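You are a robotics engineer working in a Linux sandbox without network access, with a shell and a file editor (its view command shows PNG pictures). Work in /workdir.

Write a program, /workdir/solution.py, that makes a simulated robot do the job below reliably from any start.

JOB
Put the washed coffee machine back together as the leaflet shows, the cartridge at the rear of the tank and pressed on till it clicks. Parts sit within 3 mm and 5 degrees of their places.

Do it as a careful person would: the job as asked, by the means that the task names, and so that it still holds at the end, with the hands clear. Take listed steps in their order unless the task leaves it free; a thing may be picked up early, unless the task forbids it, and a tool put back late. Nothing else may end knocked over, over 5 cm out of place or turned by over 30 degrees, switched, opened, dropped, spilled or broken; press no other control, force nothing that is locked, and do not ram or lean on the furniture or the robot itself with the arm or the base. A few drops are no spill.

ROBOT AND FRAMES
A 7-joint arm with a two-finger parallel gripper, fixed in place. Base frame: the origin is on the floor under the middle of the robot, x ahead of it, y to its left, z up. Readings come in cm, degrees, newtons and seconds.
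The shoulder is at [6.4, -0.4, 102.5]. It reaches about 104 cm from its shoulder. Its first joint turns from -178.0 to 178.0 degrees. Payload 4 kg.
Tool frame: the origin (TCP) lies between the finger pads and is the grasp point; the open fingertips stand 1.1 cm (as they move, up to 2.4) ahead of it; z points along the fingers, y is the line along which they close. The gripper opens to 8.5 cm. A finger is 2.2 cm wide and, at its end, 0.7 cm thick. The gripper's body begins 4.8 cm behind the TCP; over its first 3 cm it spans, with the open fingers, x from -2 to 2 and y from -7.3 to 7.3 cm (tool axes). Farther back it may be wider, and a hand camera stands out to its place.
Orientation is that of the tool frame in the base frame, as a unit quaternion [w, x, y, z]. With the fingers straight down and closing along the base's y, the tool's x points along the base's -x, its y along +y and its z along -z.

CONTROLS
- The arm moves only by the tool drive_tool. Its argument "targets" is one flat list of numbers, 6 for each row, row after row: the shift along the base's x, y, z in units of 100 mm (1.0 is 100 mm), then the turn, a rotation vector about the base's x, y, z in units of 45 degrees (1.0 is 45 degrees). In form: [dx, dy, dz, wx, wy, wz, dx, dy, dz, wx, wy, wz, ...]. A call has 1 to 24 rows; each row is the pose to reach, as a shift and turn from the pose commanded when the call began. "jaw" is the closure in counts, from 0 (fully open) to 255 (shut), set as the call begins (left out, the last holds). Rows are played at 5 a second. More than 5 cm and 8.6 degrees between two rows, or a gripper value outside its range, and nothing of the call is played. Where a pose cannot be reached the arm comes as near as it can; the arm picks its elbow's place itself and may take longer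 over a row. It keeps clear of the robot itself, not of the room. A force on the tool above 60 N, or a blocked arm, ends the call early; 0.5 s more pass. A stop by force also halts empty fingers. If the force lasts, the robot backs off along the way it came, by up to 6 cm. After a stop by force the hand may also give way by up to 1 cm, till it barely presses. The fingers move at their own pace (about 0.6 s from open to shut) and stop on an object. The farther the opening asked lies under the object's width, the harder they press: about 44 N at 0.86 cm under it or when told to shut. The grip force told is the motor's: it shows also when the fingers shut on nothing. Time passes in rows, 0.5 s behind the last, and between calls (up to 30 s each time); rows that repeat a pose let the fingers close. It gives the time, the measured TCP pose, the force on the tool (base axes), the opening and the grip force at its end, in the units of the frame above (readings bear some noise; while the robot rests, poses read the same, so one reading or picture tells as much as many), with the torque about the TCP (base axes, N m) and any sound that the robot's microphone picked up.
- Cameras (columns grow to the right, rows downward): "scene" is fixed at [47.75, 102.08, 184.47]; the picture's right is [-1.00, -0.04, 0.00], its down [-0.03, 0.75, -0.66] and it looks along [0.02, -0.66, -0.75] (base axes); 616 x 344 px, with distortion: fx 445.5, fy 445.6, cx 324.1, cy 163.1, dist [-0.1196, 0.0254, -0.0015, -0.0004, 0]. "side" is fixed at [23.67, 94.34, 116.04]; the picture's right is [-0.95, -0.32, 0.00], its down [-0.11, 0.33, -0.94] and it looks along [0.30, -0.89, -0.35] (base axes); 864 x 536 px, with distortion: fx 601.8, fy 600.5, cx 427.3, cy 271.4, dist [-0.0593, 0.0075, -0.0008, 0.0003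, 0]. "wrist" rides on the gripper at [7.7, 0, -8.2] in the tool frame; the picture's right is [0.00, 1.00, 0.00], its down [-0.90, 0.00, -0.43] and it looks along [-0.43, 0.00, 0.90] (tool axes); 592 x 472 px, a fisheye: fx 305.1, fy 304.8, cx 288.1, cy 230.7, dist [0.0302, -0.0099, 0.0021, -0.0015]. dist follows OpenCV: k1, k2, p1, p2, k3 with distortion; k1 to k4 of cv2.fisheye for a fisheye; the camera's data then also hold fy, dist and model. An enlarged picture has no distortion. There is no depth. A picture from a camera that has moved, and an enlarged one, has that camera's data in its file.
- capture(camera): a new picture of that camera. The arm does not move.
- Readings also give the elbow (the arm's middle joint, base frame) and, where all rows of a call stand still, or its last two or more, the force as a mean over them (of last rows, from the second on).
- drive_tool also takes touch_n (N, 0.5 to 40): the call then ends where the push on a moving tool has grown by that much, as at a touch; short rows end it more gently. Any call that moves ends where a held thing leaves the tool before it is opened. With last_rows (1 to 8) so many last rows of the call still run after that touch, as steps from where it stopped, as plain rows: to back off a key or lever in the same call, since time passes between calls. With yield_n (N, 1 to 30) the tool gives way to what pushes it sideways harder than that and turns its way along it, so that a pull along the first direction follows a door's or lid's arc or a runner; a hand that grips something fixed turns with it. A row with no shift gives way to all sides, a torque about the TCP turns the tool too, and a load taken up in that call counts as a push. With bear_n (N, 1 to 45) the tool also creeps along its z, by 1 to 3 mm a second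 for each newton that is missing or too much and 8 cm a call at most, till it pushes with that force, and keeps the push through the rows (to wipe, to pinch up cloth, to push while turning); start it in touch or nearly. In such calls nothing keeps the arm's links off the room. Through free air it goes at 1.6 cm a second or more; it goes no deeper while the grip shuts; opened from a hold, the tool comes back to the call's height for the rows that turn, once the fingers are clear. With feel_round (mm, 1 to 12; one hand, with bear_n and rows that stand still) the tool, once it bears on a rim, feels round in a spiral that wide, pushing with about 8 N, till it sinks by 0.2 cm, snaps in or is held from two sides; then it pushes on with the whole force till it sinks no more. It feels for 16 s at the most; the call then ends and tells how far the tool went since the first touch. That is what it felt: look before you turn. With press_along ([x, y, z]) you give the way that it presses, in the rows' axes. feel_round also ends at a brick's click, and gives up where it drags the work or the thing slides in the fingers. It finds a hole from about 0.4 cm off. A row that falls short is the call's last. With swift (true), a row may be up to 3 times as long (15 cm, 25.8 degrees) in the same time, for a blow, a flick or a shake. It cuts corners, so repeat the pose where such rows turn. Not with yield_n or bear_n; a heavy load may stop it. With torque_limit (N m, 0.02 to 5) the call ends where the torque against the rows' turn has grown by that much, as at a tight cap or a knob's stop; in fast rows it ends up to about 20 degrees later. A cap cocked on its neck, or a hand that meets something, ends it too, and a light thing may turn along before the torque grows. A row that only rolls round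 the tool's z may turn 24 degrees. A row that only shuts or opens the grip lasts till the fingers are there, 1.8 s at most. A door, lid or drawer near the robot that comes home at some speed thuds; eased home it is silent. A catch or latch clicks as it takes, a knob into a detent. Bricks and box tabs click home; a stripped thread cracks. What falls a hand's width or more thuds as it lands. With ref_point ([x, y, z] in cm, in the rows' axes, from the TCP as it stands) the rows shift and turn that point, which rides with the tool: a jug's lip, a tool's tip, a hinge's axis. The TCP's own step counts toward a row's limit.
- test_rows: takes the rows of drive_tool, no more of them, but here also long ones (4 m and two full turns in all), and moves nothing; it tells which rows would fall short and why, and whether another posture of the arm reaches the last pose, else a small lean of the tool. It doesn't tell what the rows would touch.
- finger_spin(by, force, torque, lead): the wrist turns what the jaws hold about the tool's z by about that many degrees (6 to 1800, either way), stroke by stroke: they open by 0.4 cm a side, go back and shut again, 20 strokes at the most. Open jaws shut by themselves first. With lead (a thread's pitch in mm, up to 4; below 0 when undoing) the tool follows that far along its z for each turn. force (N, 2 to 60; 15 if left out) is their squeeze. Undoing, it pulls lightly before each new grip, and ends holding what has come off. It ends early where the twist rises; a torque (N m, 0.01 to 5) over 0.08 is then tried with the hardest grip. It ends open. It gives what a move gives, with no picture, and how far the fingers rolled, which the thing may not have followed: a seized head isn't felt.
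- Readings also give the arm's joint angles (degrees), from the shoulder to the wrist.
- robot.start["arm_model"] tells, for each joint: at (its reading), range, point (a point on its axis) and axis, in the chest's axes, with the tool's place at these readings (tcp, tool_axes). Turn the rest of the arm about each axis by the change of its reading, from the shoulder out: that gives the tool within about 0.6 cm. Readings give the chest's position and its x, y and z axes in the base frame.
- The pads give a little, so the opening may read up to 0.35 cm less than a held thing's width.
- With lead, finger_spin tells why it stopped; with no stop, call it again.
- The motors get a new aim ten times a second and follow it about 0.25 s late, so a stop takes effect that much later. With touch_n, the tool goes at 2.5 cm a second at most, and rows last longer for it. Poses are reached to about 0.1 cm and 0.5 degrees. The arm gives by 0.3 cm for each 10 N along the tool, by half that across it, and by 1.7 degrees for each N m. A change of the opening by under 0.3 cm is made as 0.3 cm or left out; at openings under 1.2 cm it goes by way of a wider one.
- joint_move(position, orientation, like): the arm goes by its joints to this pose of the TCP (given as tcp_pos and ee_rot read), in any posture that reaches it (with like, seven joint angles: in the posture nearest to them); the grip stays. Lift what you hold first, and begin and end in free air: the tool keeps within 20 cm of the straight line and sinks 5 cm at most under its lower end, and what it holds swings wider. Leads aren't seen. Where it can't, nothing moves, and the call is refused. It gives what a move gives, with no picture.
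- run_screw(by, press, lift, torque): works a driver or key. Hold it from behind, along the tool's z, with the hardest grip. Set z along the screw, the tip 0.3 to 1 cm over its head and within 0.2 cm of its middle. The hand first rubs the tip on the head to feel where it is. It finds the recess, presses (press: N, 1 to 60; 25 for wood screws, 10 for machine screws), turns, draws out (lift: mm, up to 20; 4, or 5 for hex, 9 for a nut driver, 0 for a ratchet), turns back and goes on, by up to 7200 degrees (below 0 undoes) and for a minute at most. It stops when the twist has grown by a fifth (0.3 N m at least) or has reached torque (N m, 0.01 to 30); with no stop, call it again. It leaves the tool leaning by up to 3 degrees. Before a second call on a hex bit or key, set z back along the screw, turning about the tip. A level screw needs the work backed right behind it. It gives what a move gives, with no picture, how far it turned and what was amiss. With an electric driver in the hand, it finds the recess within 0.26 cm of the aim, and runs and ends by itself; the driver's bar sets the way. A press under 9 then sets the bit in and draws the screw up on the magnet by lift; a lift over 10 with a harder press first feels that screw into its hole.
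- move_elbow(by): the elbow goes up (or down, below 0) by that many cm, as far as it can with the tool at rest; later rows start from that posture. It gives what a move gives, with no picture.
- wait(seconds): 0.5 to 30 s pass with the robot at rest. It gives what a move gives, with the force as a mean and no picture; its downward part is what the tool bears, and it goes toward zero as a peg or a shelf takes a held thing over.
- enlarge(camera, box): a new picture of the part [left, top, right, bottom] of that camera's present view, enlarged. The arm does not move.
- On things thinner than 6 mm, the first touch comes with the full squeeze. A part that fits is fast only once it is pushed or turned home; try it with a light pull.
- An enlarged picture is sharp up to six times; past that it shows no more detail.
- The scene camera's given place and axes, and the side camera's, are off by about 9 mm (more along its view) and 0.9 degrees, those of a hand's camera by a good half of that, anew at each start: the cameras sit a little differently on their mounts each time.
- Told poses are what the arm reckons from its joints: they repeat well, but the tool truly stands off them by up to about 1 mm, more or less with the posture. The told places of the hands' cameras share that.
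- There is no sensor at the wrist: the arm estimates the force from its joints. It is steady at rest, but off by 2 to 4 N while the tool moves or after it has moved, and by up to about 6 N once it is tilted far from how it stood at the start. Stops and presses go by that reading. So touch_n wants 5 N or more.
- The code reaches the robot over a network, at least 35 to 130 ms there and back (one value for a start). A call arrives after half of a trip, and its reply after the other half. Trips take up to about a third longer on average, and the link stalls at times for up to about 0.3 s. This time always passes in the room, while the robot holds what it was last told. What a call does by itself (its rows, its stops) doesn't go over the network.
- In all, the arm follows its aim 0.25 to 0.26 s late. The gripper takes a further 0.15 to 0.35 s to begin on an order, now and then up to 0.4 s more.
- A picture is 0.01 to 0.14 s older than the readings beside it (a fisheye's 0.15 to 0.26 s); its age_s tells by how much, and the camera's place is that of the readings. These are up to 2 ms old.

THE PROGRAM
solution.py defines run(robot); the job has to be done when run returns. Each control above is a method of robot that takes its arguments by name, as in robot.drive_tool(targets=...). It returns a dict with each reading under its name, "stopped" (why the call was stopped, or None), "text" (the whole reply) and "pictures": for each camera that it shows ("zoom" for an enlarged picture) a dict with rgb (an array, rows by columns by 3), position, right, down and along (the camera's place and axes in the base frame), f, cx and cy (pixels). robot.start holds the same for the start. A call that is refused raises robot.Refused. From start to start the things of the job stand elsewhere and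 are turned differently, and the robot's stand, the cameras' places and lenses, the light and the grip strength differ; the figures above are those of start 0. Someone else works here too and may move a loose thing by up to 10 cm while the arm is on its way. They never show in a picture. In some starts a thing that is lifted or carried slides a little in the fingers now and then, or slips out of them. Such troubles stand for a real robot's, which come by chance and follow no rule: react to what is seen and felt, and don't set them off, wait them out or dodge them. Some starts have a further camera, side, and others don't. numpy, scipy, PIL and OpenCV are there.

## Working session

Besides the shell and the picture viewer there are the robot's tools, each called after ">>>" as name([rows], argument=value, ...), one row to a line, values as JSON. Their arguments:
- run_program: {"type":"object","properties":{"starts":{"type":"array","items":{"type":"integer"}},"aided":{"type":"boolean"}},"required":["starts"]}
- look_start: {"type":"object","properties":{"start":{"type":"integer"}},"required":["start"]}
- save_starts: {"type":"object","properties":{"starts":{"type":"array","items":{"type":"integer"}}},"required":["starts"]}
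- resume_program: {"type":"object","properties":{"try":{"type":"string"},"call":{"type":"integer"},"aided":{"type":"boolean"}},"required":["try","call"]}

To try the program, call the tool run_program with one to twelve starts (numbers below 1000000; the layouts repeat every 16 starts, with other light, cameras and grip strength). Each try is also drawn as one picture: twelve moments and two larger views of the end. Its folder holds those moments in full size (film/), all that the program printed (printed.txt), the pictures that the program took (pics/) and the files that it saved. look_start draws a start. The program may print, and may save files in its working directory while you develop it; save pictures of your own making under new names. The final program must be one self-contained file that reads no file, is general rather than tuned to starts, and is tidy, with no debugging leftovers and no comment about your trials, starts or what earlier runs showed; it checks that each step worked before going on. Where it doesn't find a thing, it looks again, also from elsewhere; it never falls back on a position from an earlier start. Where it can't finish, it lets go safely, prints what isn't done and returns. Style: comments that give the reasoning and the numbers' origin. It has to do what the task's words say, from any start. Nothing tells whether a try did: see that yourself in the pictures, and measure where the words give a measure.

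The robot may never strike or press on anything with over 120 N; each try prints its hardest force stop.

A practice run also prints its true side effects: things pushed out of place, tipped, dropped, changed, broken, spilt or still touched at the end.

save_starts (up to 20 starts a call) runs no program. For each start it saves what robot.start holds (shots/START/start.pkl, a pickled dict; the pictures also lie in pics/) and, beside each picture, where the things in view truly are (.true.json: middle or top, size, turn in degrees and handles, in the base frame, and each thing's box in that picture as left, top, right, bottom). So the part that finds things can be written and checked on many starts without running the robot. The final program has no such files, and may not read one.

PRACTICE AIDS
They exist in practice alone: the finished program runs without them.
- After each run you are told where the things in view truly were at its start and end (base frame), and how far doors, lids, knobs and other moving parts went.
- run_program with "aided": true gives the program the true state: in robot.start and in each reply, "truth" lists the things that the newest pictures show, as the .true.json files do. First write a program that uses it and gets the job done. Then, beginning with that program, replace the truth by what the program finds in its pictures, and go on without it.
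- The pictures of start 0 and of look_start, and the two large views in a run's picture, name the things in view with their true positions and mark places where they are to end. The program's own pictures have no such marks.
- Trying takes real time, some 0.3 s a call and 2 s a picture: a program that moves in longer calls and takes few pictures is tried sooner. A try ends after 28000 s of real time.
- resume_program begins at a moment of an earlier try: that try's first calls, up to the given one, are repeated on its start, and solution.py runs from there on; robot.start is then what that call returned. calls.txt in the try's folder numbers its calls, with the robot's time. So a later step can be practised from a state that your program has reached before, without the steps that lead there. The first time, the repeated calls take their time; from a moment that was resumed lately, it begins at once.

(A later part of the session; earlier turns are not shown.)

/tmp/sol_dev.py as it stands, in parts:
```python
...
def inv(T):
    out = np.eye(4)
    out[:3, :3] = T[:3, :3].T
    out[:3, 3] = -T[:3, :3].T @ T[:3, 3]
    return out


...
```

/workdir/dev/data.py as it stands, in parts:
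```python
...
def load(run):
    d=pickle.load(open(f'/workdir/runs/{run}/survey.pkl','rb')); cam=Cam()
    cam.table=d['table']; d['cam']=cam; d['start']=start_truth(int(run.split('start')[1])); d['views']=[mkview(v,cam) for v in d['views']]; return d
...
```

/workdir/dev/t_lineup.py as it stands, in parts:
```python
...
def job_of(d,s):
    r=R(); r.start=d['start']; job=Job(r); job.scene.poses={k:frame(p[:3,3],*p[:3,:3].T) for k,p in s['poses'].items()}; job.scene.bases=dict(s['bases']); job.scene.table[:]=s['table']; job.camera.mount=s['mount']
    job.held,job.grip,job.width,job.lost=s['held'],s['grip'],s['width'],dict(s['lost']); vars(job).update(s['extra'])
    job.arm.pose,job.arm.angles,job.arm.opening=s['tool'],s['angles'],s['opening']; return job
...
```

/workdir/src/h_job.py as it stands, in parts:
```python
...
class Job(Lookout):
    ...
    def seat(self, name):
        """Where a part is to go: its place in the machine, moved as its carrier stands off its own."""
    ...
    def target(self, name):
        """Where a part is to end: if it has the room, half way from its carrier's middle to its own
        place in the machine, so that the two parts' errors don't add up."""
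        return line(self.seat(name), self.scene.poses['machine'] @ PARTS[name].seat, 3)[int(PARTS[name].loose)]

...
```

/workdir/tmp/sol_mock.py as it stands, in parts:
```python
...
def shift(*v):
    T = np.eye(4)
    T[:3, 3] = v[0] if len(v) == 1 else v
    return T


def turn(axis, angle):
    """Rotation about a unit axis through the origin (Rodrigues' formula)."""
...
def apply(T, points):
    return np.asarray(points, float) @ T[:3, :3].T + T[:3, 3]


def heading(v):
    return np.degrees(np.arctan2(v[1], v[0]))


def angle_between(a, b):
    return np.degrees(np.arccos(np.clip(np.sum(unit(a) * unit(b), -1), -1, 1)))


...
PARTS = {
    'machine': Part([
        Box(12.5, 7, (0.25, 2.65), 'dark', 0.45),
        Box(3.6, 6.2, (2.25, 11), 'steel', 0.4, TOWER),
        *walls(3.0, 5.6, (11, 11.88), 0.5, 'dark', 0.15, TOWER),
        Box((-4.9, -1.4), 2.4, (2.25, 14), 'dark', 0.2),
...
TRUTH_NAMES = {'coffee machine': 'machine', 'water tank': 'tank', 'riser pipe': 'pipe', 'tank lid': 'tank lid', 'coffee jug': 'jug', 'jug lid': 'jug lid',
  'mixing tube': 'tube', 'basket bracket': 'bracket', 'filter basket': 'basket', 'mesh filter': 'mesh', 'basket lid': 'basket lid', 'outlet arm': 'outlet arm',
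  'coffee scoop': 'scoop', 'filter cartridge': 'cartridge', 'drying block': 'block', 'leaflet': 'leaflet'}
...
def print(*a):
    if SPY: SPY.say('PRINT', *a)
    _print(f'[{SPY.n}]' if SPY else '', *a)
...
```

```bash
cd /workdir && ./mocks 6 9; cat tmp/mocks.txt; ./dv
```

```text
7:       1 7 calls 342 pics 165 sim 742 real 66
6:       1 6 calls 325 pics 152 sim 716 real 68
8:       1 8 calls 337 pics 162 sim 731 real 58
9:       1 9 calls 353 pics 168 sim 756 real 79
2685 lines
```

>>> run_program(starts=[1120,1121,1122,1123,1124,1126,1127,1129,1131,1135], aided=true)

```text
start 1120: the program ran to its end; ended at 1003 s after 520 calls; force stops 0; side effects: none; picture: runs/029_start1120/film.png
truly, at the start (base frame, cm): coffee machine middle [64.1, 0.5, 82.5], turned -98.0 degrees; water tank middle [76.9, 21.0, 79.0], turned -115.0 degrees; riser pipe middle [48.5, 34.5, 80.2], turned -90.0 degrees; tank lid middle [66.4, 38.0, 75.2], turned -22.0 degrees; coffee jug middle [72.1, -21.6, 78.0], turned -87.0 degrees; jug lid middle [70.1, -44.0, 75.1], turned -160.0 degrees; mixing tube middle [48.5, 27.5, 78.6], turned -90.0 degrees; basket bracket middle [44.3, -12.1, 75.4], turned 141.0 degrees; filter basket middle [46.5, -34.7, 77.0], turned 117.0 degrees; mesh filter middle [60.3, -22.6, 76.3], turned 79.0 degrees; basket lid middle [59.0, -33.5, 75.8], turned -90.0 degrees; outlet arm middle [48.2, 7.6, 75.2], turned 88.0 degrees; coffee scoop middle [53.7, 46.4, 74.9], turned -43.0 degrees; filter cartridge middle [57.3, 23.6, 75.3], turned 75.0 degrees; drying block middle [48.5, 27.5, 75.6], turned -90.0 degrees
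truly, at the end (base frame, cm): coffee machine middle [64.1, 0.5, 82.5], turned -98.0 degrees; water tank middle [65.2, 8.9, 90.0], turned -98.0 degrees; riser pipe middle [65.3, 9.0, 91.2], turned -99.0 degrees; tank lid middle [65.3, 9.0, 95.6], turned -98.0 degrees; coffee jug middle [63.1, -6.3, 80.6], turned -98.0 degrees; jug lid middle [63.4, -4.4, 85.0], turned -77.0 degrees; mixing tube middle [63.4, -4.5, 82.8], turned -98.0 degrees; basket bracket middle [63.7, -2.1, 89.3], turned -98.0 degrees; filter basket middle [63.3, -4.3, 90.2], turned -147.0 degrees; mesh filter middle [63.3, -4.3, 90.0], turned -119.0 degrees; basket lid middle [63.3, -4.4, 94.5], turned -24.0 degrees; outlet arm middle [64.3, 2.3, 97.0], turned -99.0 degrees; coffee scoop middle [59.2, 3.4, 81.2], turned -99.0 degrees; filter cartridge middle [68.4, 8.5, 89.7], turned 178.0 degrees
truly, parts that move: microwave start button slides from 0 (shut) to 2 (open) mm: -0 at the start, -0 to -0 on the way, -0 at the end
[380] Trying again: the basket lid is not where it was.
[518] The coffee machine is together again.
[520] OFF: 
[520] calls 520 time 1002.5 cpu 117

start 1121: the program ran to its end; ended at 1162 s after 612 calls; force stops 0; side effects: none; picture: runs/029_start1121/film.png
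truly, at the start (base frame, cm): coffee machine middle [68.8, 2.3, 82.5], turned -96.0 degrees; water tank middle [67.3, 22.6, 79.0], turned -90.0 degrees; riser pipe middle [53.5, 34.5, 80.2], turned -90.0 degrees; tank lid middle [81.0, 28.3, 75.2], turned 31.0 degrees; coffee jug middle [74.2, -25.2, 78.0], turned -87.0 degrees; jug lid middle [74.7, -41.6, 75.1], turned -76.0 degrees; mixing tube middle [53.5, 27.5, 78.6], turned -90.0 degrees; basket bracket middle [50.4, -11.5, 75.4], turned 165.0 degrees; filter basket middle [50.9, -25.0, 77.0], turned -78.0 degrees; mesh filter middle [63.7, -18.9, 76.3], turned -89.0 degrees; basket lid middle [55.7, -39.3, 75.8], turned 5.0 degrees; outlet arm middle [53.9, 4.6, 75.2], turned 107.0 degrees; coffee scoop middle [57.6, 35.6, 74.9], turned 17.0 degrees; filter cartridge middle [62.8, 41.8, 75.3], turned 93.0 degrees
truly, at the end (base frame, cm): coffee machine middle [68.8, 2.3, 82.5], turned -96.0 degrees; water tank middle [69.6, 10.7, 90.0], turned -96.0 degrees; riser pipe middle [69.6, 10.7, 91.2], turned -126.0 degrees; tank lid middle [69.6, 10.7, 95.6], turned -96.0 degrees; coffee jug middle [68.0, -4.6, 80.6], turned -96.0 degrees; jug lid middle [68.3, -2.6, 85.0], turned 35.0 degrees; mixing tube middle [68.3, -2.6, 82.8], turned -81.0 degrees; basket bracket middle [68.5, -0.3, 89.3], turned -96.0 degrees; filter basket middle [68.3, -2.6, 90.2], turned 5.0 degrees; mesh filter middle [68.2, -2.5, 90.0], turned -16.0 degrees; basket lid middle [68.2, -2.6, 94.5], turned 94.0 degrees; outlet arm middle [68.9, 4.0, 97.0], turned -96.0 degrees; coffee scoop middle [63.7, 5.1, 81.3], turned -96.0 degrees; filter cartridge middle [72.9, 10.4, 89.8], turned 166.0 degrees
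truly, parts that move: microwave start button slides from 0 (shut) to 2 (open) mm: -0 at the start, -0 to -0 on the way, -0 at the end
[203] Trying again: the tank lid is not where it was.
[458] The basket lid doesn't sit well and is set right.
[610] The coffee machine is together again.
[612] OFF: 
[612] calls 612 time 1161.8 cpu 142

start 1122: the program ran to its end; ended at 1001 s after 550 calls; force stops 0; side effects: none; picture: runs/029_start1122/film.png
truly, at the start (base frame, cm): coffee machine middle [55.3, 1.0, 82.5], turned -75.0 degrees; water tank middle [75.4, 14.0, 79.0], turned -128.0 degrees; riser pipe middle [46.8, 35.6, 80.2], turned -102.0 degrees; tank lid middle [70.0, 25.4, 75.2], turned -94.0 degrees; coffee jug middle [60.9, -26.1, 78.0], turned -105.0 degrees; jug lid middle [63.7, -40.4, 75.1], turned -98.0 degrees; mixing tube middle [45.4, 28.8, 78.6], turned -102.0 degrees; basket bracket middle [38.0, -12.1, 75.4], turned -90.0 degrees; filter basket middle [35.9, -26.7, 77.0], turned 63.0 degrees; mesh filter middle [48.2, -21.9, 76.3], turned -85.0 degrees; basket lid middle [45.7, -44.0, 75.8], turned 172.0 degrees; outlet arm middle [37.3, 4.9, 75.2], turned 130.0 degrees; coffee scoop middle [33.7, 38.7, 74.9], turned 60.0 degrees; filter cartridge middle [52.8, 51.3, 75.3], turned -121.0 degrees
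truly, at the end (base frame, cm): coffee machine middle [55.3, 1.0, 82.5], turned -75.0 degrees; water tank middle [53.1, 9.1, 90.0], turned -75.0 degrees; riser pipe middle [53.1, 9.1, 91.2], turned -75.0 degrees; tank lid middle [53.2, 9.2, 95.6], turned -75.0 degrees; coffee jug middle [57.1, -5.7, 80.6], turned -75.0 degrees; jug lid middle [56.5, -3.8, 85.0], turned 17.0 degrees; mixing tube middle [56.5, -3.9, 82.8], turned -121.0 degrees; basket bracket middle [56.0, -1.5, 89.3], turned -75.0 degrees; filter basket middle [56.6, -3.7, 90.2], turned 127.0 degrees; mesh filter middle [56.7, -3.9, 90.0], turned -54.0 degrees; basket lid middle [56.6, -3.8, 94.5], turned -106.0 degrees; outlet arm middle [54.9, 2.7, 97.0], turned -75.0 degrees; coffee scoop middle [49.7, 1.8, 81.3], turned -76.0 degrees; filter cartridge middle [56.2, 9.9, 89.8], turned 5.0 degrees
truly, parts that move: microwave start button slides from 0 (shut) to 2 (open) mm: -0 at the start, -0 to -0 on the way, -0 at the end
[164] Trying again: the tank lid is not where it was.
[422] The basket lid doesn't sit well and is set right.
[548] The coffee machine is together again.
[550] OFF: 
[550] calls 550 time 1000.8 cpu 122

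start 1123: the program ran to its end; ended at 977 s after 506 calls; force stops 0; side effects: none; picture: runs/029_start1123/film.png
truly, at the start (base frame, cm): coffee machine middle [69.2, 29.6, 82.5], turned -41.0 degrees; water tank middle [58.2, 47.9, 79.0], turned -60.0 degrees; riser pipe middle [29.5, 34.4, 80.2], turned -49.0 degrees; tank lid middle [47.3, 55.0, 75.2], turned -109.0 degrees; coffee jug middle [86.3, 11.6, 78.0], turned -52.0 degrees; jug lid middle [98.2, 5.9, 75.1], turned 136.0 degrees; mixing tube middle [34.2, 29.2, 78.6], turned -49.0 degrees; basket bracket middle [60.1, 4.7, 75.4], turned -45.0 degrees; filter basket middle [71.7, -7.2, 77.0], turned -40.0 degrees; mesh filter middle [67.1, 11.3, 76.3], turned -46.0 degrees; basket lid middle [88.8, -10.7, 75.8], turned -68.0 degrees; outlet arm middle [52.6, 21.8, 75.2], turned -41.0 degrees; coffee scoop middle [47.2, 11.9, 74.9], turned -31.0 degrees; filter cartridge middle [46.2, 39.3, 75.3], turned 59.0 degrees
truly, at the end (base frame, cm): coffee machine middle [69.2, 29.6, 82.5], turned -41.0 degrees; water tank middle [62.8, 35.1, 90.0], turned -41.0 degrees; riser pipe middle [62.7, 35.1, 91.2], turned -11.0 degrees; tank lid middle [62.7, 35.1, 95.6], turned -41.0 degrees; coffee jug middle [74.4, 25.1, 80.7], turned -41.0 degrees; jug lid middle [73.0, 26.4, 85.1], turned -161.0 degrees; mixing tube middle [73.0, 26.4, 82.9], turned -36.0 degrees; basket bracket middle [71.2, 27.9, 89.3], turned -41.0 degrees; filter basket middle [72.9, 26.3, 90.2], turned -19.0 degrees; mesh filter middle [72.9, 26.2, 90.0], turned 48.0 degrees; basket lid middle [72.9, 26.3, 94.5], turned -4.0 degrees; outlet arm middle [67.7, 30.7, 97.0], turned -41.0 degrees; coffee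 scoop middle [64.2, 27.0, 81.2], turned -43.0 degrees; filter cartridge middle [64.8, 37.5, 89.8], turned -117.0 degrees
[504] The coffee machine is together again.
[506] OFF: 
[506] calls 506 time 976.7 cpu 111

start 1124: the program ran to its end; ended at 954 s after 511 calls; force stops 0; side effects: none; picture: runs/029_start1124/film.png
truly, at the start (base frame, cm): coffee machine middle [68.0, 15.1, 82.5], turned -95.0 degrees; water tank middle [66.5, 40.1, 79.0], turned -86.0 degrees; riser pipe middle [46.9, 47.5, 80.2], turned -95.0 degrees; tank lid middle [67.2, 52.3, 75.2], turned -22.0 degrees; coffee jug middle [71.0, -6.4, 78.0], turned -90.0 degrees; jug lid middle [72.2, -24.0, 75.1], turned 141.0 degrees; mixing tube middle [46.4, 40.5, 78.6], turned -95.0 degrees; basket bracket middle [48.0, 1.4, 75.4], turned -88.0 degrees; filter basket middle [46.2, -16.8, 77.0], turned -128.0 degrees; mesh filter middle [58.5, -6.0, 76.3], turned -103.0 degrees; basket lid middle [59.5, -18.1, 75.8], turned -81.0 degrees; outlet arm middle [50.1, 18.6, 75.2], turned -62.0 degrees; coffee scoop middle [51.0, 46.5, 75.0], turned -11.0 degrees; filter cartridge middle [49.6, 62.5, 75.3], turned 122.0 degrees
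truly, at the end (base frame, cm): coffee machine middle [68.0, 15.1, 82.5], turned -95.0 degrees; water tank middle [68.7, 23.6, 90.0], turned -95.0 degrees; riser pipe middle [68.7, 23.6, 91.2], turned 175.0 degrees; tank lid middle [68.8, 23.6, 95.6], turned -95.0 degrees; coffee jug middle [67.4, 8.2, 80.6], turned -95.0 degrees; jug lid middle [67.5, 10.1, 85.0], turned 125.0 degrees; mixing tube middle [67.5, 10.1, 82.8], turned -97.0 degrees; basket bracket middle [67.7, 12.5, 89.3], turned -95.0 degrees; filter basket middle [67.5, 10.2, 90.2], turned -92.0 degrees; mesh filter middle [67.5, 10.1, 90.0], turned 58.0 degrees; basket lid middle [67.6, 10.2, 94.5], turned 19.0 degrees; outlet arm middle [68.2, 16.9, 97.0], turned -95.0 degrees; coffee scoop middle [63.0, 17.8, 81.2], turned -96.0 degrees; filter cartridge middle [72.0, 23.3, 89.8], turned -165.0 degrees
truly, parts that move: microwave start button slides from 0 (shut) to 2 (open) mm: -0 at the start, -0 to -0 on the way, -0 at the end
[509] The coffee machine is together again.
[511] OFF: 
[511] calls 511 time 953.9 cpu 110

start 1126: the program ran to its end; ended at 1104 s after 545 calls; force stops 0; side effects: none; picture: runs/029_start1126/film.png
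truly, at the start (base frame, cm): coffee machine middle [67.3, 10.4, 82.5], turned 92.0 degrees; water tank middle [83.9, 12.6, 79.0], turned -13.0 degrees; riser pipe middle [49.9, 41.8, 80.2], turned -96.0 degrees; tank lid middle [86.4, 30.0, 75.2], turned -83.0 degrees; coffee jug middle [75.8, -11.3, 78.0], turned -78.0 degrees; jug lid middle [67.5, -42.5, 75.1], turned -105.0 degrees; mixing tube middle [49.2, 34.8, 78.6], turned -96.0 degrees; basket bracket middle [54.0, -11.6, 75.4], turned -92.0 degrees; filter basket middle [49.6, -31.3, 77.0], turned 144.0 degrees; mesh filter middle [64.2, -9.7, 76.3], turned 85.0 degrees; basket lid middle [67.5, -25.7, 75.8], turned 170.0 degrees; outlet arm middle [51.5, 10.4, 75.2], turned -134.0 degrees; coffee scoop middle [54.0, 20.8, 74.9], turned -62.0 degrees; filter cartridge middle [64.7, 35.7, 75.3], turned 75.0 degrees
truly, at the end (base frame, cm): coffee machine middle [67.3, 10.4, 82.5], turned 92.0 degrees; water tank middle [67.6, 1.9, 90.0], turned 92.0 degrees; riser pipe middle [67.7, 1.9, 91.2], turned 174.0 degrees; tank lid middle [67.7, 1.9, 95.6], turned -88.0 degrees; coffee jug middle [67.1, 17.3, 80.6], turned 91.0 degrees; jug lid middle [67.1, 15.4, 85.0], turned -84.0 degrees; mixing tube middle [67.1, 15.4, 82.8], turned 107.0 degrees; basket bracket middle [67.2, 13.0, 89.3], turned 92.0 degrees; filter basket middle [67.2, 15.3, 90.2], turned 174.0 degrees; mesh filter middle [67.1, 15.4, 90.0], turned 25.0 degrees; basket lid middle [67.2, 15.5, 94.5], turned -67.0 degrees; outlet arm middle [67.4, 8.8, 97.0], turned 92.0 degrees; coffee scoop middle [72.6, 8.4, 81.2], turned 91.0 degrees; filter cartridge middle [64.4, 1.8, 89.8], turned -148.0 degrees
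truly, parts that move: microwave start button slides from 0 (shut) to 2 (open) mm: -0 at the start, -0 to -0 on the way, -0 at the end
[482] Trying again: the outlet arm is not where it was.
[543] The coffee machine is together again.
[545] OFF: 
[545] calls 545 time 1104.0 cpu 140

start 1127: the program ran to its end; ended at 1084 s after 548 calls; force stops 0; side effects: none; picture: runs/029_start1127/film.png
truly, at the start (base frame, cm): coffee machine middle [50.3, 38.7, 82.5], turned -34.0 degrees; water tank middle [40.1, 59.4, 79.0], turned -155.0 degrees; riser pipe middle [15.1, 52.1, 80.2], turned -46.0 degrees; tank lid middle [27.6, 74.7, 75.2], turned 67.0 degrees; coffee jug middle [75.7, 29.1, 78.0], turned -43.0 degrees; jug lid middle [87.2, 16.7, 75.1], turned 92.0 degrees; mixing tube middle [20.0, 47.0, 78.6], turned -46.0 degrees; basket bracket middle [47.7, 16.2, 75.4], turned -49.0 degrees; filter basket middle [57.8, 2.3, 77.0], turned 85.0 degrees; mesh filter middle [64.9, 22.6, 76.3], turned 127.0 degrees; basket lid middle [74.7, 7.5, 75.8], turned -110.0 degrees; outlet arm middle [31.0, 27.3, 75.2], turned 137.0 degrees; coffee scoop middle [33.8, 31.9, 74.9], turned -133.0 degrees; filter cartridge middle [21.9, 58.7, 75.3], turned -112.0 degrees; drying block middle [20.0, 47.0, 75.6], turned -46.0 degrees
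truly, at the end (base frame, cm): coffee machine middle [50.3, 38.7, 82.5], turned -34.0 degrees; water tank middle [43.3, 43.6, 90.0], turned -35.0 degrees; riser pipe middle [43.3, 43.6, 91.2], turned -21.0 degrees; tank lid middle [43.3, 43.5, 95.6], turned 145.0 degrees; coffee jug middle [56.0, 34.8, 80.6], turned -35.0 degrees; jug lid middle [54.5, 36.0, 85.0], turned 142.0 degrees; mixing tube middle [54.5, 36.0, 82.8], turned 130.0 degrees; basket bracket middle [52.5, 37.3, 89.3], turned -34.0 degrees; filter basket middle [54.4, 36.0, 90.2], turned -60.0 degrees; mesh filter middle [54.5, 36.0, 90.0], turned 169.0 degrees; basket lid middle [54.5, 35.9, 94.5], turned 50.0 degrees; outlet arm middle [48.9, 39.7, 97.0], turned -34.0 degrees; coffee scoop middle [45.6, 35.7, 81.2], turned -36.0 degrees; filter cartridge middle [45.2, 46.2, 89.8], turned -150.0 degrees
truly, parts that move: microwave start button slides from 0 (shut) to 2 (open) mm: -0 at the start, -0 to -0 on the way, -0 at the end
[138] Trying again: the pipe has slipped out of the fingers.
[493] Trying again: the outlet arm has slipped out of the fingers.
[546] The coffee machine is together again.
[548] OFF: 
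[548] calls 548 time 1083.6 cpu 127

start 1129: the program ran to its end; ended at 1243 s after 635 calls; force stops 0; side effects: none; picture: runs/029_start1129/film.png
truly, at the start (base frame, cm): coffee machine middle [64.0, 2.1, 82.5], turned -80.0 degrees; water tank middle [63.4, 24.7, 79.0], turned 97.0 degrees; riser pipe middle [51.1, 34.0, 80.2], turned -89.0 degrees; tank lid middle [62.8, 35.5, 75.2], turned -61.0 degrees; coffee jug middle [72.3, -24.5, 78.0], turned 74.0 degrees; jug lid middle [52.4, -46.1, 75.1], turned -46.0 degrees; mixing tube middle [51.2, 27.0, 78.6], turned -89.0 degrees; basket bracket middle [47.6, -12.8, 75.4], turned -91.0 degrees; filter basket middle [46.1, -28.9, 77.0], turned -10.0 degrees; mesh filter middle [48.2, 7.4, 76.3], turned 147.0 degrees; basket lid middle [59.3, -31.0, 75.8], turned 94.0 degrees; outlet arm middle [42.8, 36.7, 75.2], turned 92.0 degrees; coffee scoop middle [76.3, 25.1, 74.9], turned 96.0 degrees; filter cartridge middle [61.1, 47.0, 75.3], turned -154.0 degrees
truly, at the end (base frame, cm): coffee machine middle [64.0, 2.1, 82.5], turned -80.0 degrees; water tank middle [62.5, 10.4, 90.0], turned -80.0 degrees; riser pipe middle [62.5, 10.5, 91.2], turned -80.0 degrees; tank lid middle [62.5, 10.4, 95.6], turned -80.0 degrees; coffee jug middle [65.2, -4.8, 80.6], turned -80.0 degrees; jug lid middle [64.9, -2.7, 85.0], turned -5.0 degrees; mixing tube middle [65.0, -2.7, 82.8], turned 85.0 degrees; basket bracket middle [64.4, -0.5, 89.3], turned -80.0 degrees; filter basket middle [64.9, -2.8, 90.2], turned 75.0 degrees; mesh filter middle [64.9, -2.7, 90.0], turned 133.0 degrees; basket lid middle [64.9, -2.8, 94.5], turned 108.0 degrees; outlet arm middle [63.7, 3.9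, 97.0], turned -80.0 degrees; coffee scoop middle [58.5, 3.3, 81.2], turned -80.0 degrees; filter cartridge middle [65.7, 11.0, 89.8], turned 137.0 degrees
[415] The basket lid doesn't sit well and is set right.
[450] The basket lid doesn't sit well and is set right.
[577] Trying again: the outlet arm is not where it was.
[633] Not done: basket lid.
[635] OFF: 
[635] calls 635 time 1242.8 cpu 148

start 1131: the program ran to its end; ended at 1193 s after 630 calls; force stops 0; side effects: none; picture: runs/029_start1131/film.png
truly, at the start (base frame, cm): coffee machine middle [55.3, 41.6, 82.5], turned -49.0 degrees; water tank middle [39.2, 52.9, 79.0], turned 149.0 degrees; riser pipe middle [18.0, 51.6, 80.2], turned -40.0 degrees; tank lid middle [35.5, 70.0, 75.2], turned -26.0 degrees; coffee jug middle [77.2, 29.6, 78.0], turned -69.0 degrees; jug lid middle [84.6, 13.1, 75.1], turned 99.0 degrees; mixing tube middle [23.3, 47.1, 78.6], turned -40.0 degrees; basket bracket middle [47.3, 18.2, 75.4], turned -47.0 degrees; filter basket middle [59.3, 4.7, 77.0], turned -75.0 degrees; mesh filter middle [63.8, 20.8, 76.3], turned -63.0 degrees; basket lid middle [73.8, -4.2, 75.8], turned -175.0 degrees; outlet arm middle [36.6, 30.7, 75.2], turned -171.0 degrees; coffee scoop middle [6.9, 58.1, 74.9], turned 58.0 degrees; filter cartridge middle [15.4, 66.5, 75.3], turned -176.0 degrees; drying block middle [23.3, 47.1, 75.6], turned -40.0 degrees
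truly, at the end (base frame, cm): coffee machine middle [55.3, 41.6, 82.5], turned -49.0 degrees; water tank middle [49.7, 48.0, 90.0], turned -49.0 degrees; riser pipe middle [49.6, 48.0, 91.2], turned -31.0 degrees; tank lid middle [49.7, 48.0, 95.6], turned -49.0 degrees; coffee jug middle [59.8, 36.3, 80.6], turned -49.0 degrees; jug lid middle [58.6, 37.8, 85.0], turned 66.0 degrees; mixing tube middle [58.5, 37.8, 82.8], turned -41.0 degrees; basket bracket middle [57.0, 39.6, 89.3], turned -49.0 degrees; filter basket middle [58.4, 37.8, 90.2], turned 153.0 degrees; mesh filter middle [58.5, 37.7, 90.0], turned 51.0 degrees; basket lid middle [58.4, 37.8, 94.5], turned -146.0 degrees; outlet arm middle [54.0, 42.9, 97.0], turned -49.0 degrees; coffee scoop middle [49.9, 39.9, 81.2], turned -50.0 degrees; filter cartridge middle [52.2, 50.1, 89.8], turned -178.0 degrees
truly, parts that move: microwave start button slides from 0 (shut) to 2 (open) mm: -0 at the start, -0 to -0 on the way, -0 at the end
[154] HEARD 154 thud pipe
[155] Trying again: the pipe has slipped out of the fingers.
[319] The jug lid doesn't sit well and is set right.
[504] The basket lid doesn't sit well and is set right.
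[628] The coffee machine is together again.
[630] OFF: pipe [-0.07 -0.1   0.  ] yaw 0 tilt 180
[630] calls 630 time 1193.3 cpu 171

start 1135: the program ran to its end; ended at 1335 s after 636 calls; force stops 0; side effects: none; picture: runs/029_start1135/film.png
truly, at the start (base frame, cm): coffee machine middle [79.1, 16.9, 82.5], turned -1.0 degrees; water tank middle [65.7, 32.5, 79.0], turned -149.0 degrees; riser pipe middle [50.7, 38.3, 80.2], turned -95.0 degrees; tank lid middle [71.3, 50.3, 75.2], turned -40.0 degrees; coffee jug middle [70.8, -21.0, 78.0], turned -67.0 degrees; jug lid middle [74.4, -40.6, 75.1], turned -56.0 degrees; mixing tube middle [50.1, 31.3, 78.6], turned -95.0 degrees; basket bracket middle [65.5, -0.7, 75.4], turned 20.0 degrees; filter basket middle [43.8, -12.1, 77.0], turned 35.0 degrees; mesh filter middle [57.5, -15.0, 76.3], turned -103.0 degrees; basket lid middle [52.7, -38.3, 75.8], turned 56.0 degrees; outlet arm middle [53.5, 8.3, 75.2], turned -98.0 degrees; coffee scoop middle [40.4, 20.0, 74.9], turned -49.0 degrees; filter cartridge middle [56.1, 51.4, 75.3], turned 101.0 degrees; drying block middle [50.1, 31.3, 75.6], turned -95.0 degrees
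truly, at the end (base frame, cm): coffee machine middle [79.1, 16.9, 82.5], turned -1.0 degrees; water tank middle [70.6, 17.0, 90.0], turned -1.0 degrees; riser pipe middle [70.6, 17.1, 91.2], turned 179.0 degrees; tank lid middle [70.5, 17.1, 95.6], turned -1.0 degrees; coffee jug middle [86.1, 16.8, 80.6], turned -1.0 degrees; jug lid middle [84.2, 16.8, 85.0], turned 47.0 degrees; mixing tube middle [84.2, 16.8, 82.8], turned -61.0 degrees; basket bracket middle [81.7, 16.9, 89.3], turned -1.0 degrees; filter basket middle [84.0, 16.9, 90.2], turned -14.0 degrees; mesh filter middle [84.0, 16.8, 90.0], turned -16.0 degrees; basket lid middle [84.0, 16.9, 94.5], turned 159.0 degrees; outlet arm middle [77.3, 17.0, 97.0], turned -1.0 degrees; coffee scoop middle [76.9, 11.8, 81.2], turned -1.0 degrees; filter cartridge middle [70.6, 20.3, 89.8], turned -100.0 degrees
truly, parts that move: microwave start button slides from 0 (shut) to 2 (open) mm: -0 at the start, -0 to -0 on the way, -0 at the end
[317] Trying again: the bracket is not where it was.
[610] The outlet arm doesn't sit well and is set right.
[634] The coffee machine is together again.
[636] OFF: 
[636] calls 636 time 1334.7 cpu 163
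```

```bash
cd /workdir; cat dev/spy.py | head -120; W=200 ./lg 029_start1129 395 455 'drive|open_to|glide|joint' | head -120
```

```text
import pickle, time as _time, traceback
np.set_printoptions(suppress=True, precision=2, linewidth=200)
class Spy:
    def __init__(s, r):
        s.r = r; s.start = r.start; s.Refused = r.Refused; s.n = 0; s.t = r.start.get('time_s', 0)
        s.things = {t['name']: t for t in r.start.get('truth', []) or []}; s.fresh = set(); s.log = open('log.txt', 'w'); s.depth = 0
    def say(s, *a):
        _print(f'[{s.n:4d} {s.t:6.1f}]', ' ' * s.depth + ' '.join(str(x) for x in a), file=s.log, flush=True)
    def __getattr__(s, k):
        f = getattr(s.r, k)
        def g(**kw):
            try: rep = f(**kw)
            except Exception as e:
                s.n += 1; s.say('REFUSED', k, e); raise
            s.n += 1; s.t = rep.get('time_s', s.t)
            if rep.get('truth') and k in ('enlarge', 'capture'):
                s.fresh = {t['name'] for t in rep['truth']}
                for t in rep['truth']: s.things[t['name']] = t
            if k not in ('enlarge', 'capture'):
                o = {a: b for a, b in kw.items() if a not in ('targets', 'position', 'orientation', 'like')}
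                snd = [(a, b) for a, b in rep.items() if 'sound' in a or 'hear' in a]
                s.say('.', k[:5], len(kw.get('targets', [])) // 6, o or '', np.array(rep['tcp_pos']), 'F', np.array(rep.get('mean force', rep['contact_force'])), 'w', rep['gripper_width'],
                      'q', np.round(rep['joint angles']).astype(int), rep['stopped'] or '', snd or '')
                if rep.get('heard') and rep['heard'] != 'snap': print('HEARD', s.n, rep['heard'], JOB.held)
            return rep
        return g
SPY = None; JOB = None; SHOTS = []
def errors(names):
    out = []
    tp = truth_poses([t for n, t in SPY.things.items() if n in SPY.fresh])
    for n in names:
        pose = JOB.in_hand()[0][1] if n == JOB.held else JOB.scene.poses.get(n)
        if pose is None or n not in tp or n in ('leaflet', 'block'): continue
        m = PARTS[n].model; t = [t for t in SPY.things.values() if TRUTH_NAMES.get(t['name']) == n][0]
        d = apply(pose, m.middle + (n == 'machine') * np.array([0, 0.2, -0.125])) - t['centre']; k = PARTS[n].turns
        yaw = (heading(pose[:3, 0]) - t['yaw'] + 180 / k) % (360 / k) - 180 / k if k else 0
        out.append(f"{n}: d{d} yaw {yaw:.1f} tilt {angle_between(pose[:3, 2], Z):.1f}/{t.get('tilt', 0)}")
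    return '; '.join(out)
def state():
    return dict(poses={k: v.copy() for k, v in JOB.scene.poses.items()}, bases=dict(JOB.scene.bases), table=JOB.scene.table.copy(), mount=JOB.camera.mount.copy(), held=JOB.held, grip=JOB.grip,
                width=JOB.width, lost=dict(JOB.lost), n=SPY.n, t=SPY.t, tool=JOB.arm.pose, angles=JOB.arm.angles, opening=JOB.arm.opening,
                extra={k: copy.deepcopy(v) for k, v in vars(JOB).items() if k not in ('arm', 'scene', 'camera', 'held', 'grip', 'width', 'lost')}, things=dict(SPY.things), fresh=set(SPY.fresh))
def traced(cls, name, after=None, keep=False):
    f = getattr(cls, name)
    def g(self, *a, **kw):
        SPY.say('>', name, *[x for x in a if isinstance(x, str)]); SPY.depth += 1; t = _time.process_time()
        if keep: SHOTS.append(dict(kind='state', what=name, args=[x for x in a if isinstance(x, str)], **state()))
        try: r = f(self, *a, **kw)
        except Exception as e:
            SPY.depth -= 1; SPY.say('<!', name, repr(e)); raise
        SPY.depth -= 1
        if after: SPY.say('<', name, after(self, r, *a), f'({_time.process_time() - t:.1f}s)')
        return r
    setattr(cls, name, g)
def describe(pl):
    out = []
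    for st, g in pl.path:
        w = st.cost[:, g].argmin(); T = st.tool(w, g)
        out.append(f"{st.base or 't'}[{angle_between(T[:3,2],-Z):.0f}{'r%d'%st.ways[w][1] if st.ways[w][1] else ''}{'f%.1f'%st.ways[w][2] if st.ways[w][2] else ''} c{st.cost[w,g]:.1f}]")
    gs = [g for _, g in pl.path[::2]]
    return ' '.join(out) + ' grips ' + ' '.join(f'{apply(pl.grips[g],(0,0,fingertip(pl.widths[g])))}a{heading(pl.grips[g][:3,1]):.0f}w{pl.widths[g]:.1f}/c{pl.costs[g]:.1f}' for g in gs)
_fit = fit
def fit(views, guesses, others, *a, **kw):
    before = [g.pose.copy() for g in guesses]
    _fit(views, guesses, others, *a, **kw)
    names = {id(p.model): n for n, p in PARTS.items()}
    for g, b in zip(guesses, before):
        m = g.bodies[0][0]
        SPY.say('fit', names.get(id(m)), f'sup {g.support:.2f} n {g.count} moved', apply(g.pose, m.middle) - apply(b, m.middle), rotvec(g.pose @ inv(b)))
_view = Camera.view
def view(self, *a):
    v = _view(self, *a)
    if SHOTS and 'after' not in SHOTS[-1]: pass
    SHOTS.append(dict(state(), kind='view', jpg=cv2.imencode('.png', v.rgb)[1], told=v.told, f=v.f, centre=v.centre))
    SPY.say('view', SPY.n); return v
Camera.view = view
_init = Job.__init__
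def init(self, robot):
    global JOB
    JOB = self; _init(self, robot)
Job.__init__ = init
traced(Planner, 'next_step', lambda s, r, *a: describe(s))
traced(Job, 'survey', lambda s, r: 'mount ' + str(s.camera.mount[:3, 3]) + str(rotvec(s.camera.mount)) + f' h {s.scene.height:.2f} lost {list(s.lost)}')
for _n in ('take', 'put'): traced(Job, _n, lambda s, r, n, *a: errors([n, 'machine']), True)
for _n in ('refit', 'line_up', 'measure', 'sits', 'tell_ends', 'find', 'find_in_holder', 'settle'): traced(Job, _n, lambda s, r, n, *a: f'{r} ' + errors(dict.fromkeys([n, PARTS[n].carrier] if s.held == n else [n])))
traced(Job, 'refit_held', lambda s, r, *a: f'{r} ' + errors([s.held]))
for _n in ('lower', 'press'): traced(Job, _n, lambda s, r, *a: r)
for _n in ('travel', 'calibrate', 'let_go', 'review', 'straighten'): traced(Job, _n)
def verdict():
    """true end places against the seats (needs aided)"""
    if not SPY.things: return ''
    for cam in ('wrist', 'scene'): SPY.capture(camera=cam)
    T = {TRUTH_NAMES.get(k): t for k, t in SPY.things.items()}
    m = T['machine']; M = shift(m['centre']) @ turn(Z, m['yaw']) @ shift(-PARTS['machine'].model.middle - [0, 0.2, -0.125]); out = []
    for n in ORDER:
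        p = PARTS[n]; t = T.get(n)
        if t is None: out.append(n + ' ?'); continue
        d = apply(inv(M), t['centre']) - apply(p.seat, p.model.middle); k = p.turns
        yaw = (t['yaw'] - m['yaw'] + 180 / k) % (360 / k) - 180 / k if k else 0
        if np.linalg.norm(d) > 0.22 or abs(yaw) > 2.5 or t.get('tilt', 0) > 2: out.append(f"{n} {d} yaw {yaw:.0f} tilt {t.get('tilt')}")
    return 'OFF: ' + '; '.join(out)
_print = print
def print(*a):
    if SPY: SPY.say('PRINT', *a)
    _print(f'[{SPY.n}]' if SPY else '', *a)
_run = run
def run(robot):
    global SPY
    SPY = Spy(robot)
    try:
        if 'RESUME' in globals():
            first = pickle.loads(RESUME); SPY.start = first['start']; st = first['state']; SPY.n = st['n']; SPY.things = st['things']
            def survey(self):
                self.arm.note(SPY.drive_tool(targets=[0.0] * 6)); self.scene.poses, self.scene.bases = st['poses'], st['bases']; self.scene.table[:] = st['table']; self.camera.mount = st['mount']
                self.held, self.grip, self.width, self.lost = st['held'], st['grip'], st['width'], st['lost']; vars(self).update(st['extra'])
            Job.survey = survey
        _run(SPY)
    except Exception:
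        SPY.say(traceback.format_exc()); print(traceback.format_exc()[-400:])
    finally:
[ 395 776.6] view 395
[ 396 778.8] > line_up basket lid
[ 397 778.8] view 397
[ 397 778.8] > refit_held
[ 397 778.8] fit basket lid sup 0.85 n 386 moved [-0.01 -0.02 -0.01] [-0.05 -0.07 0. ]
[ 397 778.8] fit basket lid sup 0.86 n 380 moved [-0.01 -0.02 -0.01] [-0.05 -0.14 0.06]
[ 397 778.8] < refit_held True basket lid: d[ 0.03 -0.01 0.13] yaw 0.0 tilt 0.4/0 (0.1s)
[ 397 778.8] > refit machine
[ 397 778.8] fit machine sup 0.78 n 598 moved [-0.07 -0.11 0. ] [ 0. -0. 0.03]
[ 397 778.8] fit machine sup 0.77 n 599 moved [-0.07 -0.11 0. ] [ 0. -0. 0.03]
[ 397 778.8] < refit 0.1341094848784142 machine: d[-0.03 0.08 0.08] yaw 0.4 tilt 0.0/0 (0.4s)
[ 397 778.8] < line_up None basket lid: d[ 0.03 -0.01 0.13] yaw 0.0 tilt 0.4/0; machine: d[-0.03 0.08 0.08] yaw 0.4 tilt 0.0/0 (0.4s)
[ 398 780.5] > lower basket lid
[ 400 785.1] < lower 0 (0.0s)
[ 400 785.1] > let_go
[ 402 788.9] < put basket lid: d[ 0.05 0.06 -1.69] yaw 0.0 tilt 0.0/0; machine: d[-0.03 0.08 0.08] yaw 0.4 tilt 0.0/0 (2.7s)
[ 402 788.9] > sits basket lid
[ 403 788.9] view 403
[ 403 788.9] > measure basket lid
[ 403 788.9] > settle basket lid
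[ 403 788.9] fit basket lid sup 0.84 n 420 moved [ 0.18 -0.28 -0. ] [1.45 0.17 0. ]
[ 403 788.9] fit basket lid sup 0.84 n 419 moved [ 0.18 -0.27 -0. ] [1.4 0.19 0. ]
[ 403 788.9] < settle 0.8375009190617694 basket lid: d[ 0.03 -0.02 0.11] yaw 0.0 tilt 1.5/1 (0.1s)
[ 403 788.9] fit basket lid sup 0.86 n 402 moved [ 0.01 0.03 -0.07] [ 0.14 -0.11 -0. ]
[ 403 788.9] fit basket lid sup 0.86 n 402 moved [ 0.01 0.03 -0.07] [ 0.16 -0.15 -0. ]
[ 403 788.9] < measure (np.float64(0.8375009190617694), np.False_) basket lid: d[ 0.03 -0.02 0.11] yaw 0.0 tilt 1.5/1 (0.1s)
[ 403 788.9] > travel
[ 408 798.5] view 408
[ 408 798.5] > travel
[ 411 802.2] view 411
[ 411 802.2] > travel
[ 415 808.9] view 415
[ 415 808.9] > refit machine
[ 415 808.9] fit machine sup 0.67 n 3403 moved [-0.04 -0.01 -0. ] [-0. -0. -0.24]
[ 415 808.9] fit machine sup 0.67 n 3405 moved [-0.04 -0.02 -0. ] [-0. -0. -0.24]
[ 415 808.9] fit machine sup 0.67 n 3412 moved [ 0.71 -0.01 -0. ] [-0. -0. -0.24]
[ 415 808.9] fit machine sup 0.67 n 3412 moved [-0.79 -0.02 -0. ] [-0. -0. -0.24]
[ 415 808.9] fit machine sup 0.67 n 3412 moved [-0.04 0.73 -0. ] [-0. -0. -0.24]
[ 415 808.9] fit machine sup 0.67 n 3410 moved [-0.04 -0.76 -0. ] [-0. -0. -0.24]
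[ 415 808.9] fit machine sup 0.67 n 3412 moved [-0.04 -0.01 -0. ] [-0. -0. 2.05]
[ 415 808.9] fit machine sup 0.67 n 3412 moved [-0.04 -0.02 -0. ] [-0. -0. -2.53]
[ 415 808.9] < refit 0.109977894706465 machine: d[-0.07 0.06 0.08] yaw 0.1 tilt 0.0/0 (5.2s)
[ 415 808.9] > measure basket lid
[ 415 808.9] > settle basket lid
[ 415 808.9] fit basket lid sup 0.68 n 1000 moved [ 0.17 -0.22 -0. ] [1.58 0.59 0. ]
[ 415 808.9] fit basket lid sup 0.68 n 1002 moved [ 0.17 -0.21 -0. ] [1.52 0.58 0. ]
[ 415 808.9] < settle 0.6830217254999746 basket lid: d[-0.03 0.02 0.11] yaw 0.0 tilt 1.7/1 (0.2s)
[ 415 808.9] fit basket lid sup 0.82 n 943 moved [ 0.01 0. -0.12] [ 0.04 -0.33 0. ]
[ 415 808.9] fit basket lid sup 0.82 n 945 moved [ 0.01 0. -0.12] [ 0.03 -0.31 -0. ]
[ 415 808.9] < measure (np.float64(0.8195658788429909), np.False_) basket lid: d[-0.02 0.02 -0.01] yaw 0.0 tilt 1.6/1 (0.3s)
[ 415 808.9] < sits False basket lid: d[-0.02 0.02 -0.01] yaw 0.0 tilt 1.6/1 (6.4s)
[ 415 808.9] PRINT The basket lid doesn't sit well and is set right.
[ 415 808.9] > take basket lid
[ 415 808.9] > next_step
[ 415 808.9] < next_step machine[2 c0.0] machine[0 c0.0] grips [0. 0. 1.1]a90w2.4/c0.0 (0.4s)
[ 415 808.9] > travel
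[ 418 820.1] view 418
[ 418 820.1] > refit machine
[ 418 820.1] fit machine sup 0.83 n 889 moved [ 0.03 -0. 0. ] [ 0. -0. 0.]
[ 418 820.1] fit machine sup 0.83 n 890 moved [ 0.03 -0. 0. ] [ 0. -0. 0.]
[ 418 820.1] < refit 0.031610064867203205 machine: d[-0.04 0.06 0.08] yaw 0.1 tilt 0.0/0 (0.4s)
[ 419 820.1] view 419
[ 421 821.6] view 421
[ 421 821.6] > refit basket lid
[ 421 821.6] fit basket lid sup 0.87 n 456 moved [ 0.01 -0.03 0.15] [-0.18 0.08 0. ]
[ 421 821.6] fit basket lid sup 0.87 n 452 moved [ 0.01 -0.03 0.14] [-0.15 0.09 0.01]
[ 421 821.6] < refit 0.16525108154835166 basket lid: d[ 0.02 -0.01 0.14] yaw 0.0 tilt 1.5/1 (0.1s)
[ 423 823.4] view 423
[ 423 823.4] > refit basket lid
[ 423 823.4] fit basket lid sup 0.86 n 444 moved [-0.02 0.01 -0.07] [ 0.02 0.01 -0. ]
[ 423 823.4] fit basket lid sup 0.87 n 443 moved [-0.02 0.02 -0.07] [0.01 0.02 0. ]
[ 423 823.4] < refit 0.07511792007882893 basket lid: d[0.01 0.01 0.07] yaw 0.0 tilt 1.5/1 (0.1s)
[ 427 829.7] view 427
[ 427 829.7] > refit_held
[ 427 829.7] fit basket lid sup 0.89 n 446 moved [ 0.02 -0.01 -0. ] [0. 0.04 0. ]
[ 427 829.7] fit basket lid sup 0.89 n 450 moved [ 0.03 -0.01 0. ] [-0.01 0.07 -0.06]
[ 427 829.7] < refit_held True basket lid: d[0. 0.04 0.07] yaw 0.0 tilt 1.6/2 (0.1s)
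[ 427 829.7] < take basket lid: d[0. 0.04 0.07] yaw 0.0 tilt 1.6/2; machine: d[-0.04 0.06 0.08] yaw 0.1 tilt 0.0/0 (1.2s)
[ 427 829.7] > put basket lid
[ 427 829.7] > next_step
[ 427 829.7] < next_step machine[0 c0.0] grips [-0.01 -0. 1.09]a90w2.4/c0.0 (0.1s)
[ 427 829.7] > travel
[ 430 837.4] view 430
[ 430 837.4] > refit machine
[ 430 837.4] fit machine sup 0.80 n 962 moved [ 0.03 -0.05 -0. ] [-0. 0. -0.01]
[ 430 837.4] fit machine sup 0.80 n 957 moved [ 0.03 -0.05 -0. ] [-0. 0. -0.02]
[ 430 837.4] < refit 0.061041775586924155 machine: d[-0.01 0.01 0.08] yaw 0.1 tilt 0.0/0 (0.4s)
[ 431 837.4] view 431
[ 432 839.6] > line_up basket lid
[ 433 839.6] view 433
[ 433 839.6] > refit_held
[ 433 839.6] fit basket lid sup 0.86 n 414 moved [ 0.02 0.02 -0. ] [ 0.02 -0.05 0. ]
[ 433 839.6] fit basket lid sup 0.86 n 413 moved [0.03 0.02 0.01] [ 0.03 -0.09 0.06]
[ 433 839.6] < refit_held True basket lid: d[ 0.08 -0.03 0.11] yaw 0.0 tilt 0.1/0 (0.1s)
[ 433 839.6] > refit machine
[ 433 839.6] fit machine sup 0.73 n 430 moved [ 0. 0.02 -0. ] [-0. 0. -0.05]
[ 433 839.6] fit machine sup 0.73 n 425 moved [ 0. 0.02 -0. ] [-0. 0. -0.05]
[ 433 839.6] < refit 0.037153702323645135 machine: d[-0. 0.03 0.08] yaw 0.1 tilt 0.0/0 (0.3s)
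[ 433 839.6] < line_up None basket lid: d[ 0.08 -0.03 0.11] yaw 0.0 tilt 0.1/0; machine: d[-0. 0.03 0.08] yaw 0.1 tilt 0.0/0 (0.4s)
[ 434 841.3] > lower basket lid
[ 436 846.0] < lower 0 (0.0s)
[ 436 846.0] > let_go
[ 438 849.8] < put basket lid: d[ 0.15 -0.09 -1.79] yaw 0.0 tilt 0.0/0; machine: d[-0. 0.03 0.08] yaw 0.1 tilt 0.0/0 (1.4s)
[ 438 849.8] > sits basket lid
[ 439 849.8] view 439
[ 439 849.8] > measure basket lid
[ 439 849.8] > settle basket lid
[ 439 849.8] fit basket lid sup 0.83 n 407 moved [ 0.06 -0.36 -0. ] [ 1.5 0.28 -0. ]
[ 439 849.8] fit basket lid sup 0.83 n 407 moved [ 0.06 -0.37 -0. ] [1.5 0.28 0. ]
[ 439 849.8] < settle 0.8268629556459947 basket lid: d[0.01 0.04 0.11] yaw 0.0 tilt 1.5/1 (0.1s)
[ 439 849.8] fit basket lid sup 0.84 n 365 moved [-0. -0.03 -0.07] [-0.06 0.06 -0. ]
[ 439 849.8] fit basket lid sup 0.85 n 350 moved [-0. -0.02 -0.06] [-0.06 0.04 0. ]
[ 439 849.8] < measure (np.float64(0.8268629556459947), np.False_) basket lid: d[0.01 0.04 0.11] yaw 0.0 tilt 1.5/1 (0.1s)
[ 439 849.8] > travel
[ 443 858.8] view 443
[ 443 858.8] > travel
[ 446 862.4] view 446
[ 446 862.4] > travel
[ 450 868.7] view 450
[ 450 868.7] > refit machine
```

```bash
cd /workdir/dev && cat > t_blid.py <<'EOF'
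"""basket lid: aimed vs true, in the machine's frame"""
from t_lineup import *
name=sys.argv[1]; car=PARTS[name].carrier
for run in sorted(glob.glob('/workdir/runs/02[89]_*')+glob.glob('/workdir/runs/03*')):
    if not os.path.exists(run+'/shots.pkl'): continue
    d=pickle.load(open(run+'/shots.pkl','rb')); S=[s for s in d['shots']]
    for a,b in zip(S,S[1:]):
        if a['held']==name and b['held'] is None and b['bases'].get(name)=='machine' and b['kind']=='view':
            T={TRUTH_NAMES.get(k):t for k,t in b['things'].items()}
            m=T['machine']; M=shift(m['centre'])@turn(Z,m['yaw'])@shift(-PARTS['machine'].model.middle-[0,0.2,-0.125])
            job=job_of(d,b); Me=job.scene.poses['machine']
            def tr(n): return (apply(inv(M),T[n]['centre'])-apply(PARTS[n].seat,PARTS[n].model.middle))[:2]+(PARTS[n].seat[:2,3]-(5,0))
            def es(n,p): return apply(inv(Me)@p,PARTS[n].model.middle)[:2]-(5,0)
            tool=b['tool']
            print(run[-4:],b['n'],'true carrier',tr(car) if car!='machine' else '','est',es(car,job.scene.poses[car]) if car!='machine' else '','| aim',es(name,job.target(name)),'true',tr(name),'moved',tr(name)-es(name,job.target(name)),'lean %.0f'%angle_between(tool[:3,2],-Z),'y %.0f'%(heading((inv(M)@tool)[:3,1])%180),flush=True)
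EOF
python3 t_blid.py 'basket lid'
```

```text
1107 546 true carrier  est  | aim [-0.1 -0. ] true [-0.03  0.08] moved [0.07 0.08] lean 31 y 105
1110 515 true carrier  est  | aim [-0.1  0. ] true [-0.1  -0.07] moved [ 0.   -0.07] lean 10 y 180
1111 490 true carrier  est  | aim [-0.1 -0. ] true [-0.12 -0.08] moved [-0.02 -0.08] lean 10 y 120
1113 421 true carrier  est  | aim [-0.1  0. ] true [0.13 0.31] moved [0.23 0.31] lean 1 y 138
1113 456 true carrier  est  | aim [-0.1  0. ] true [-0.04 -0.06] moved [ 0.06 -0.06] lean 0 y 75
1114 496 true carrier  est  | aim [-0.1  0. ] true [-0.1   0.07] moved [0.   0.07] lean 0 y 90
1116 451 true carrier  est  | aim [-0.1  0. ] true [-0.1   0.01] moved [0.   0.01] lean 10 y 30
1117 397 true carrier  est  | aim [-0.1 -0. ] true [ 0.   -0.01] moved [ 0.1  -0.01] lean 10 y 75
1118 392 true carrier  est  | aim [-0.1 -0. ] true [-0.1   0.03] moved [0.   0.03] lean 10 y 165
1119 426 true carrier  est  | aim [-0.1 -0. ] true [-0.1   0.09] moved [-0.    0.09] lean 30 y 105
1120 419 true carrier  est  | aim [-0.1 -0. ] true [-0.04 -0.11] moved [ 0.06 -0.11] lean 0 y 135
1121 447 true carrier  est  | aim [-0.1  0. ] true [ 0.13 -0.06] moved [ 0.23 -0.06] lean 0 y 105
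1121 481 true carrier  est  | aim [-0.1 -0. ] true [-0.06 -0.08] moved [ 0.04 -0.08] lean 0 y 135
1122 411 true carrier  est  | aim [-0.1  0. ] true [ 0.17 -0.04] moved [ 0.27 -0.04] lean 0 y 89
1122 445 true carrier  est  | aim [-0.1 -0. ] true [-0.12  0.04] moved [-0.02  0.04] lean 1 y 119
1123 391 true carrier  est  | aim [-0.1 -0. ] true [-0.11  0.01] moved [-0.01  0.01] lean 30 y 180
1124 397 true carrier  est  | aim [-0.1  0. ] true [-0.08  0.03] moved [0.02 0.03] lean 0 y 180
1126 413 true carrier  est  | aim [-0.1 -0. ] true [-0.1   0.03] moved [0.   0.03] lean 10 y 30
1127 415 true carrier  est  | aim [-0.1 -0. ] true [-0.04 -0.03] moved [ 0.06 -0.03] lean 10 y 59
1129 403 true carrier  est  | aim [-0.1 -0. ] true [0.1  0.12] moved [0.2  0.12] lean 0 y 76
1129 439 true carrier  est  | aim [-0.1 -0. ] true [ 0.28 -0.02] moved [ 0.38 -0.02] lean 0 y 75
1129 474 true carrier  est  | aim [-0.1  0. ] true [0.08 0.02] moved [0.18 0.02] lean 0 y 150
1131 493 true carrier  est  | aim [-0.1  0. ] true [0.17 0.01] moved [0.27 0.01] lean 20 y 105
1131 527 true carrier  est  | aim [-0.1  0. ] true [-0.1  -0.15] moved [ 0.   -0.15] lean 10 y 135
1135 448 true carrier  est  | aim [-0.1  0. ] true [ 0.   -0.01] moved [ 0.1  -0.01] lean 30 y 105
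```

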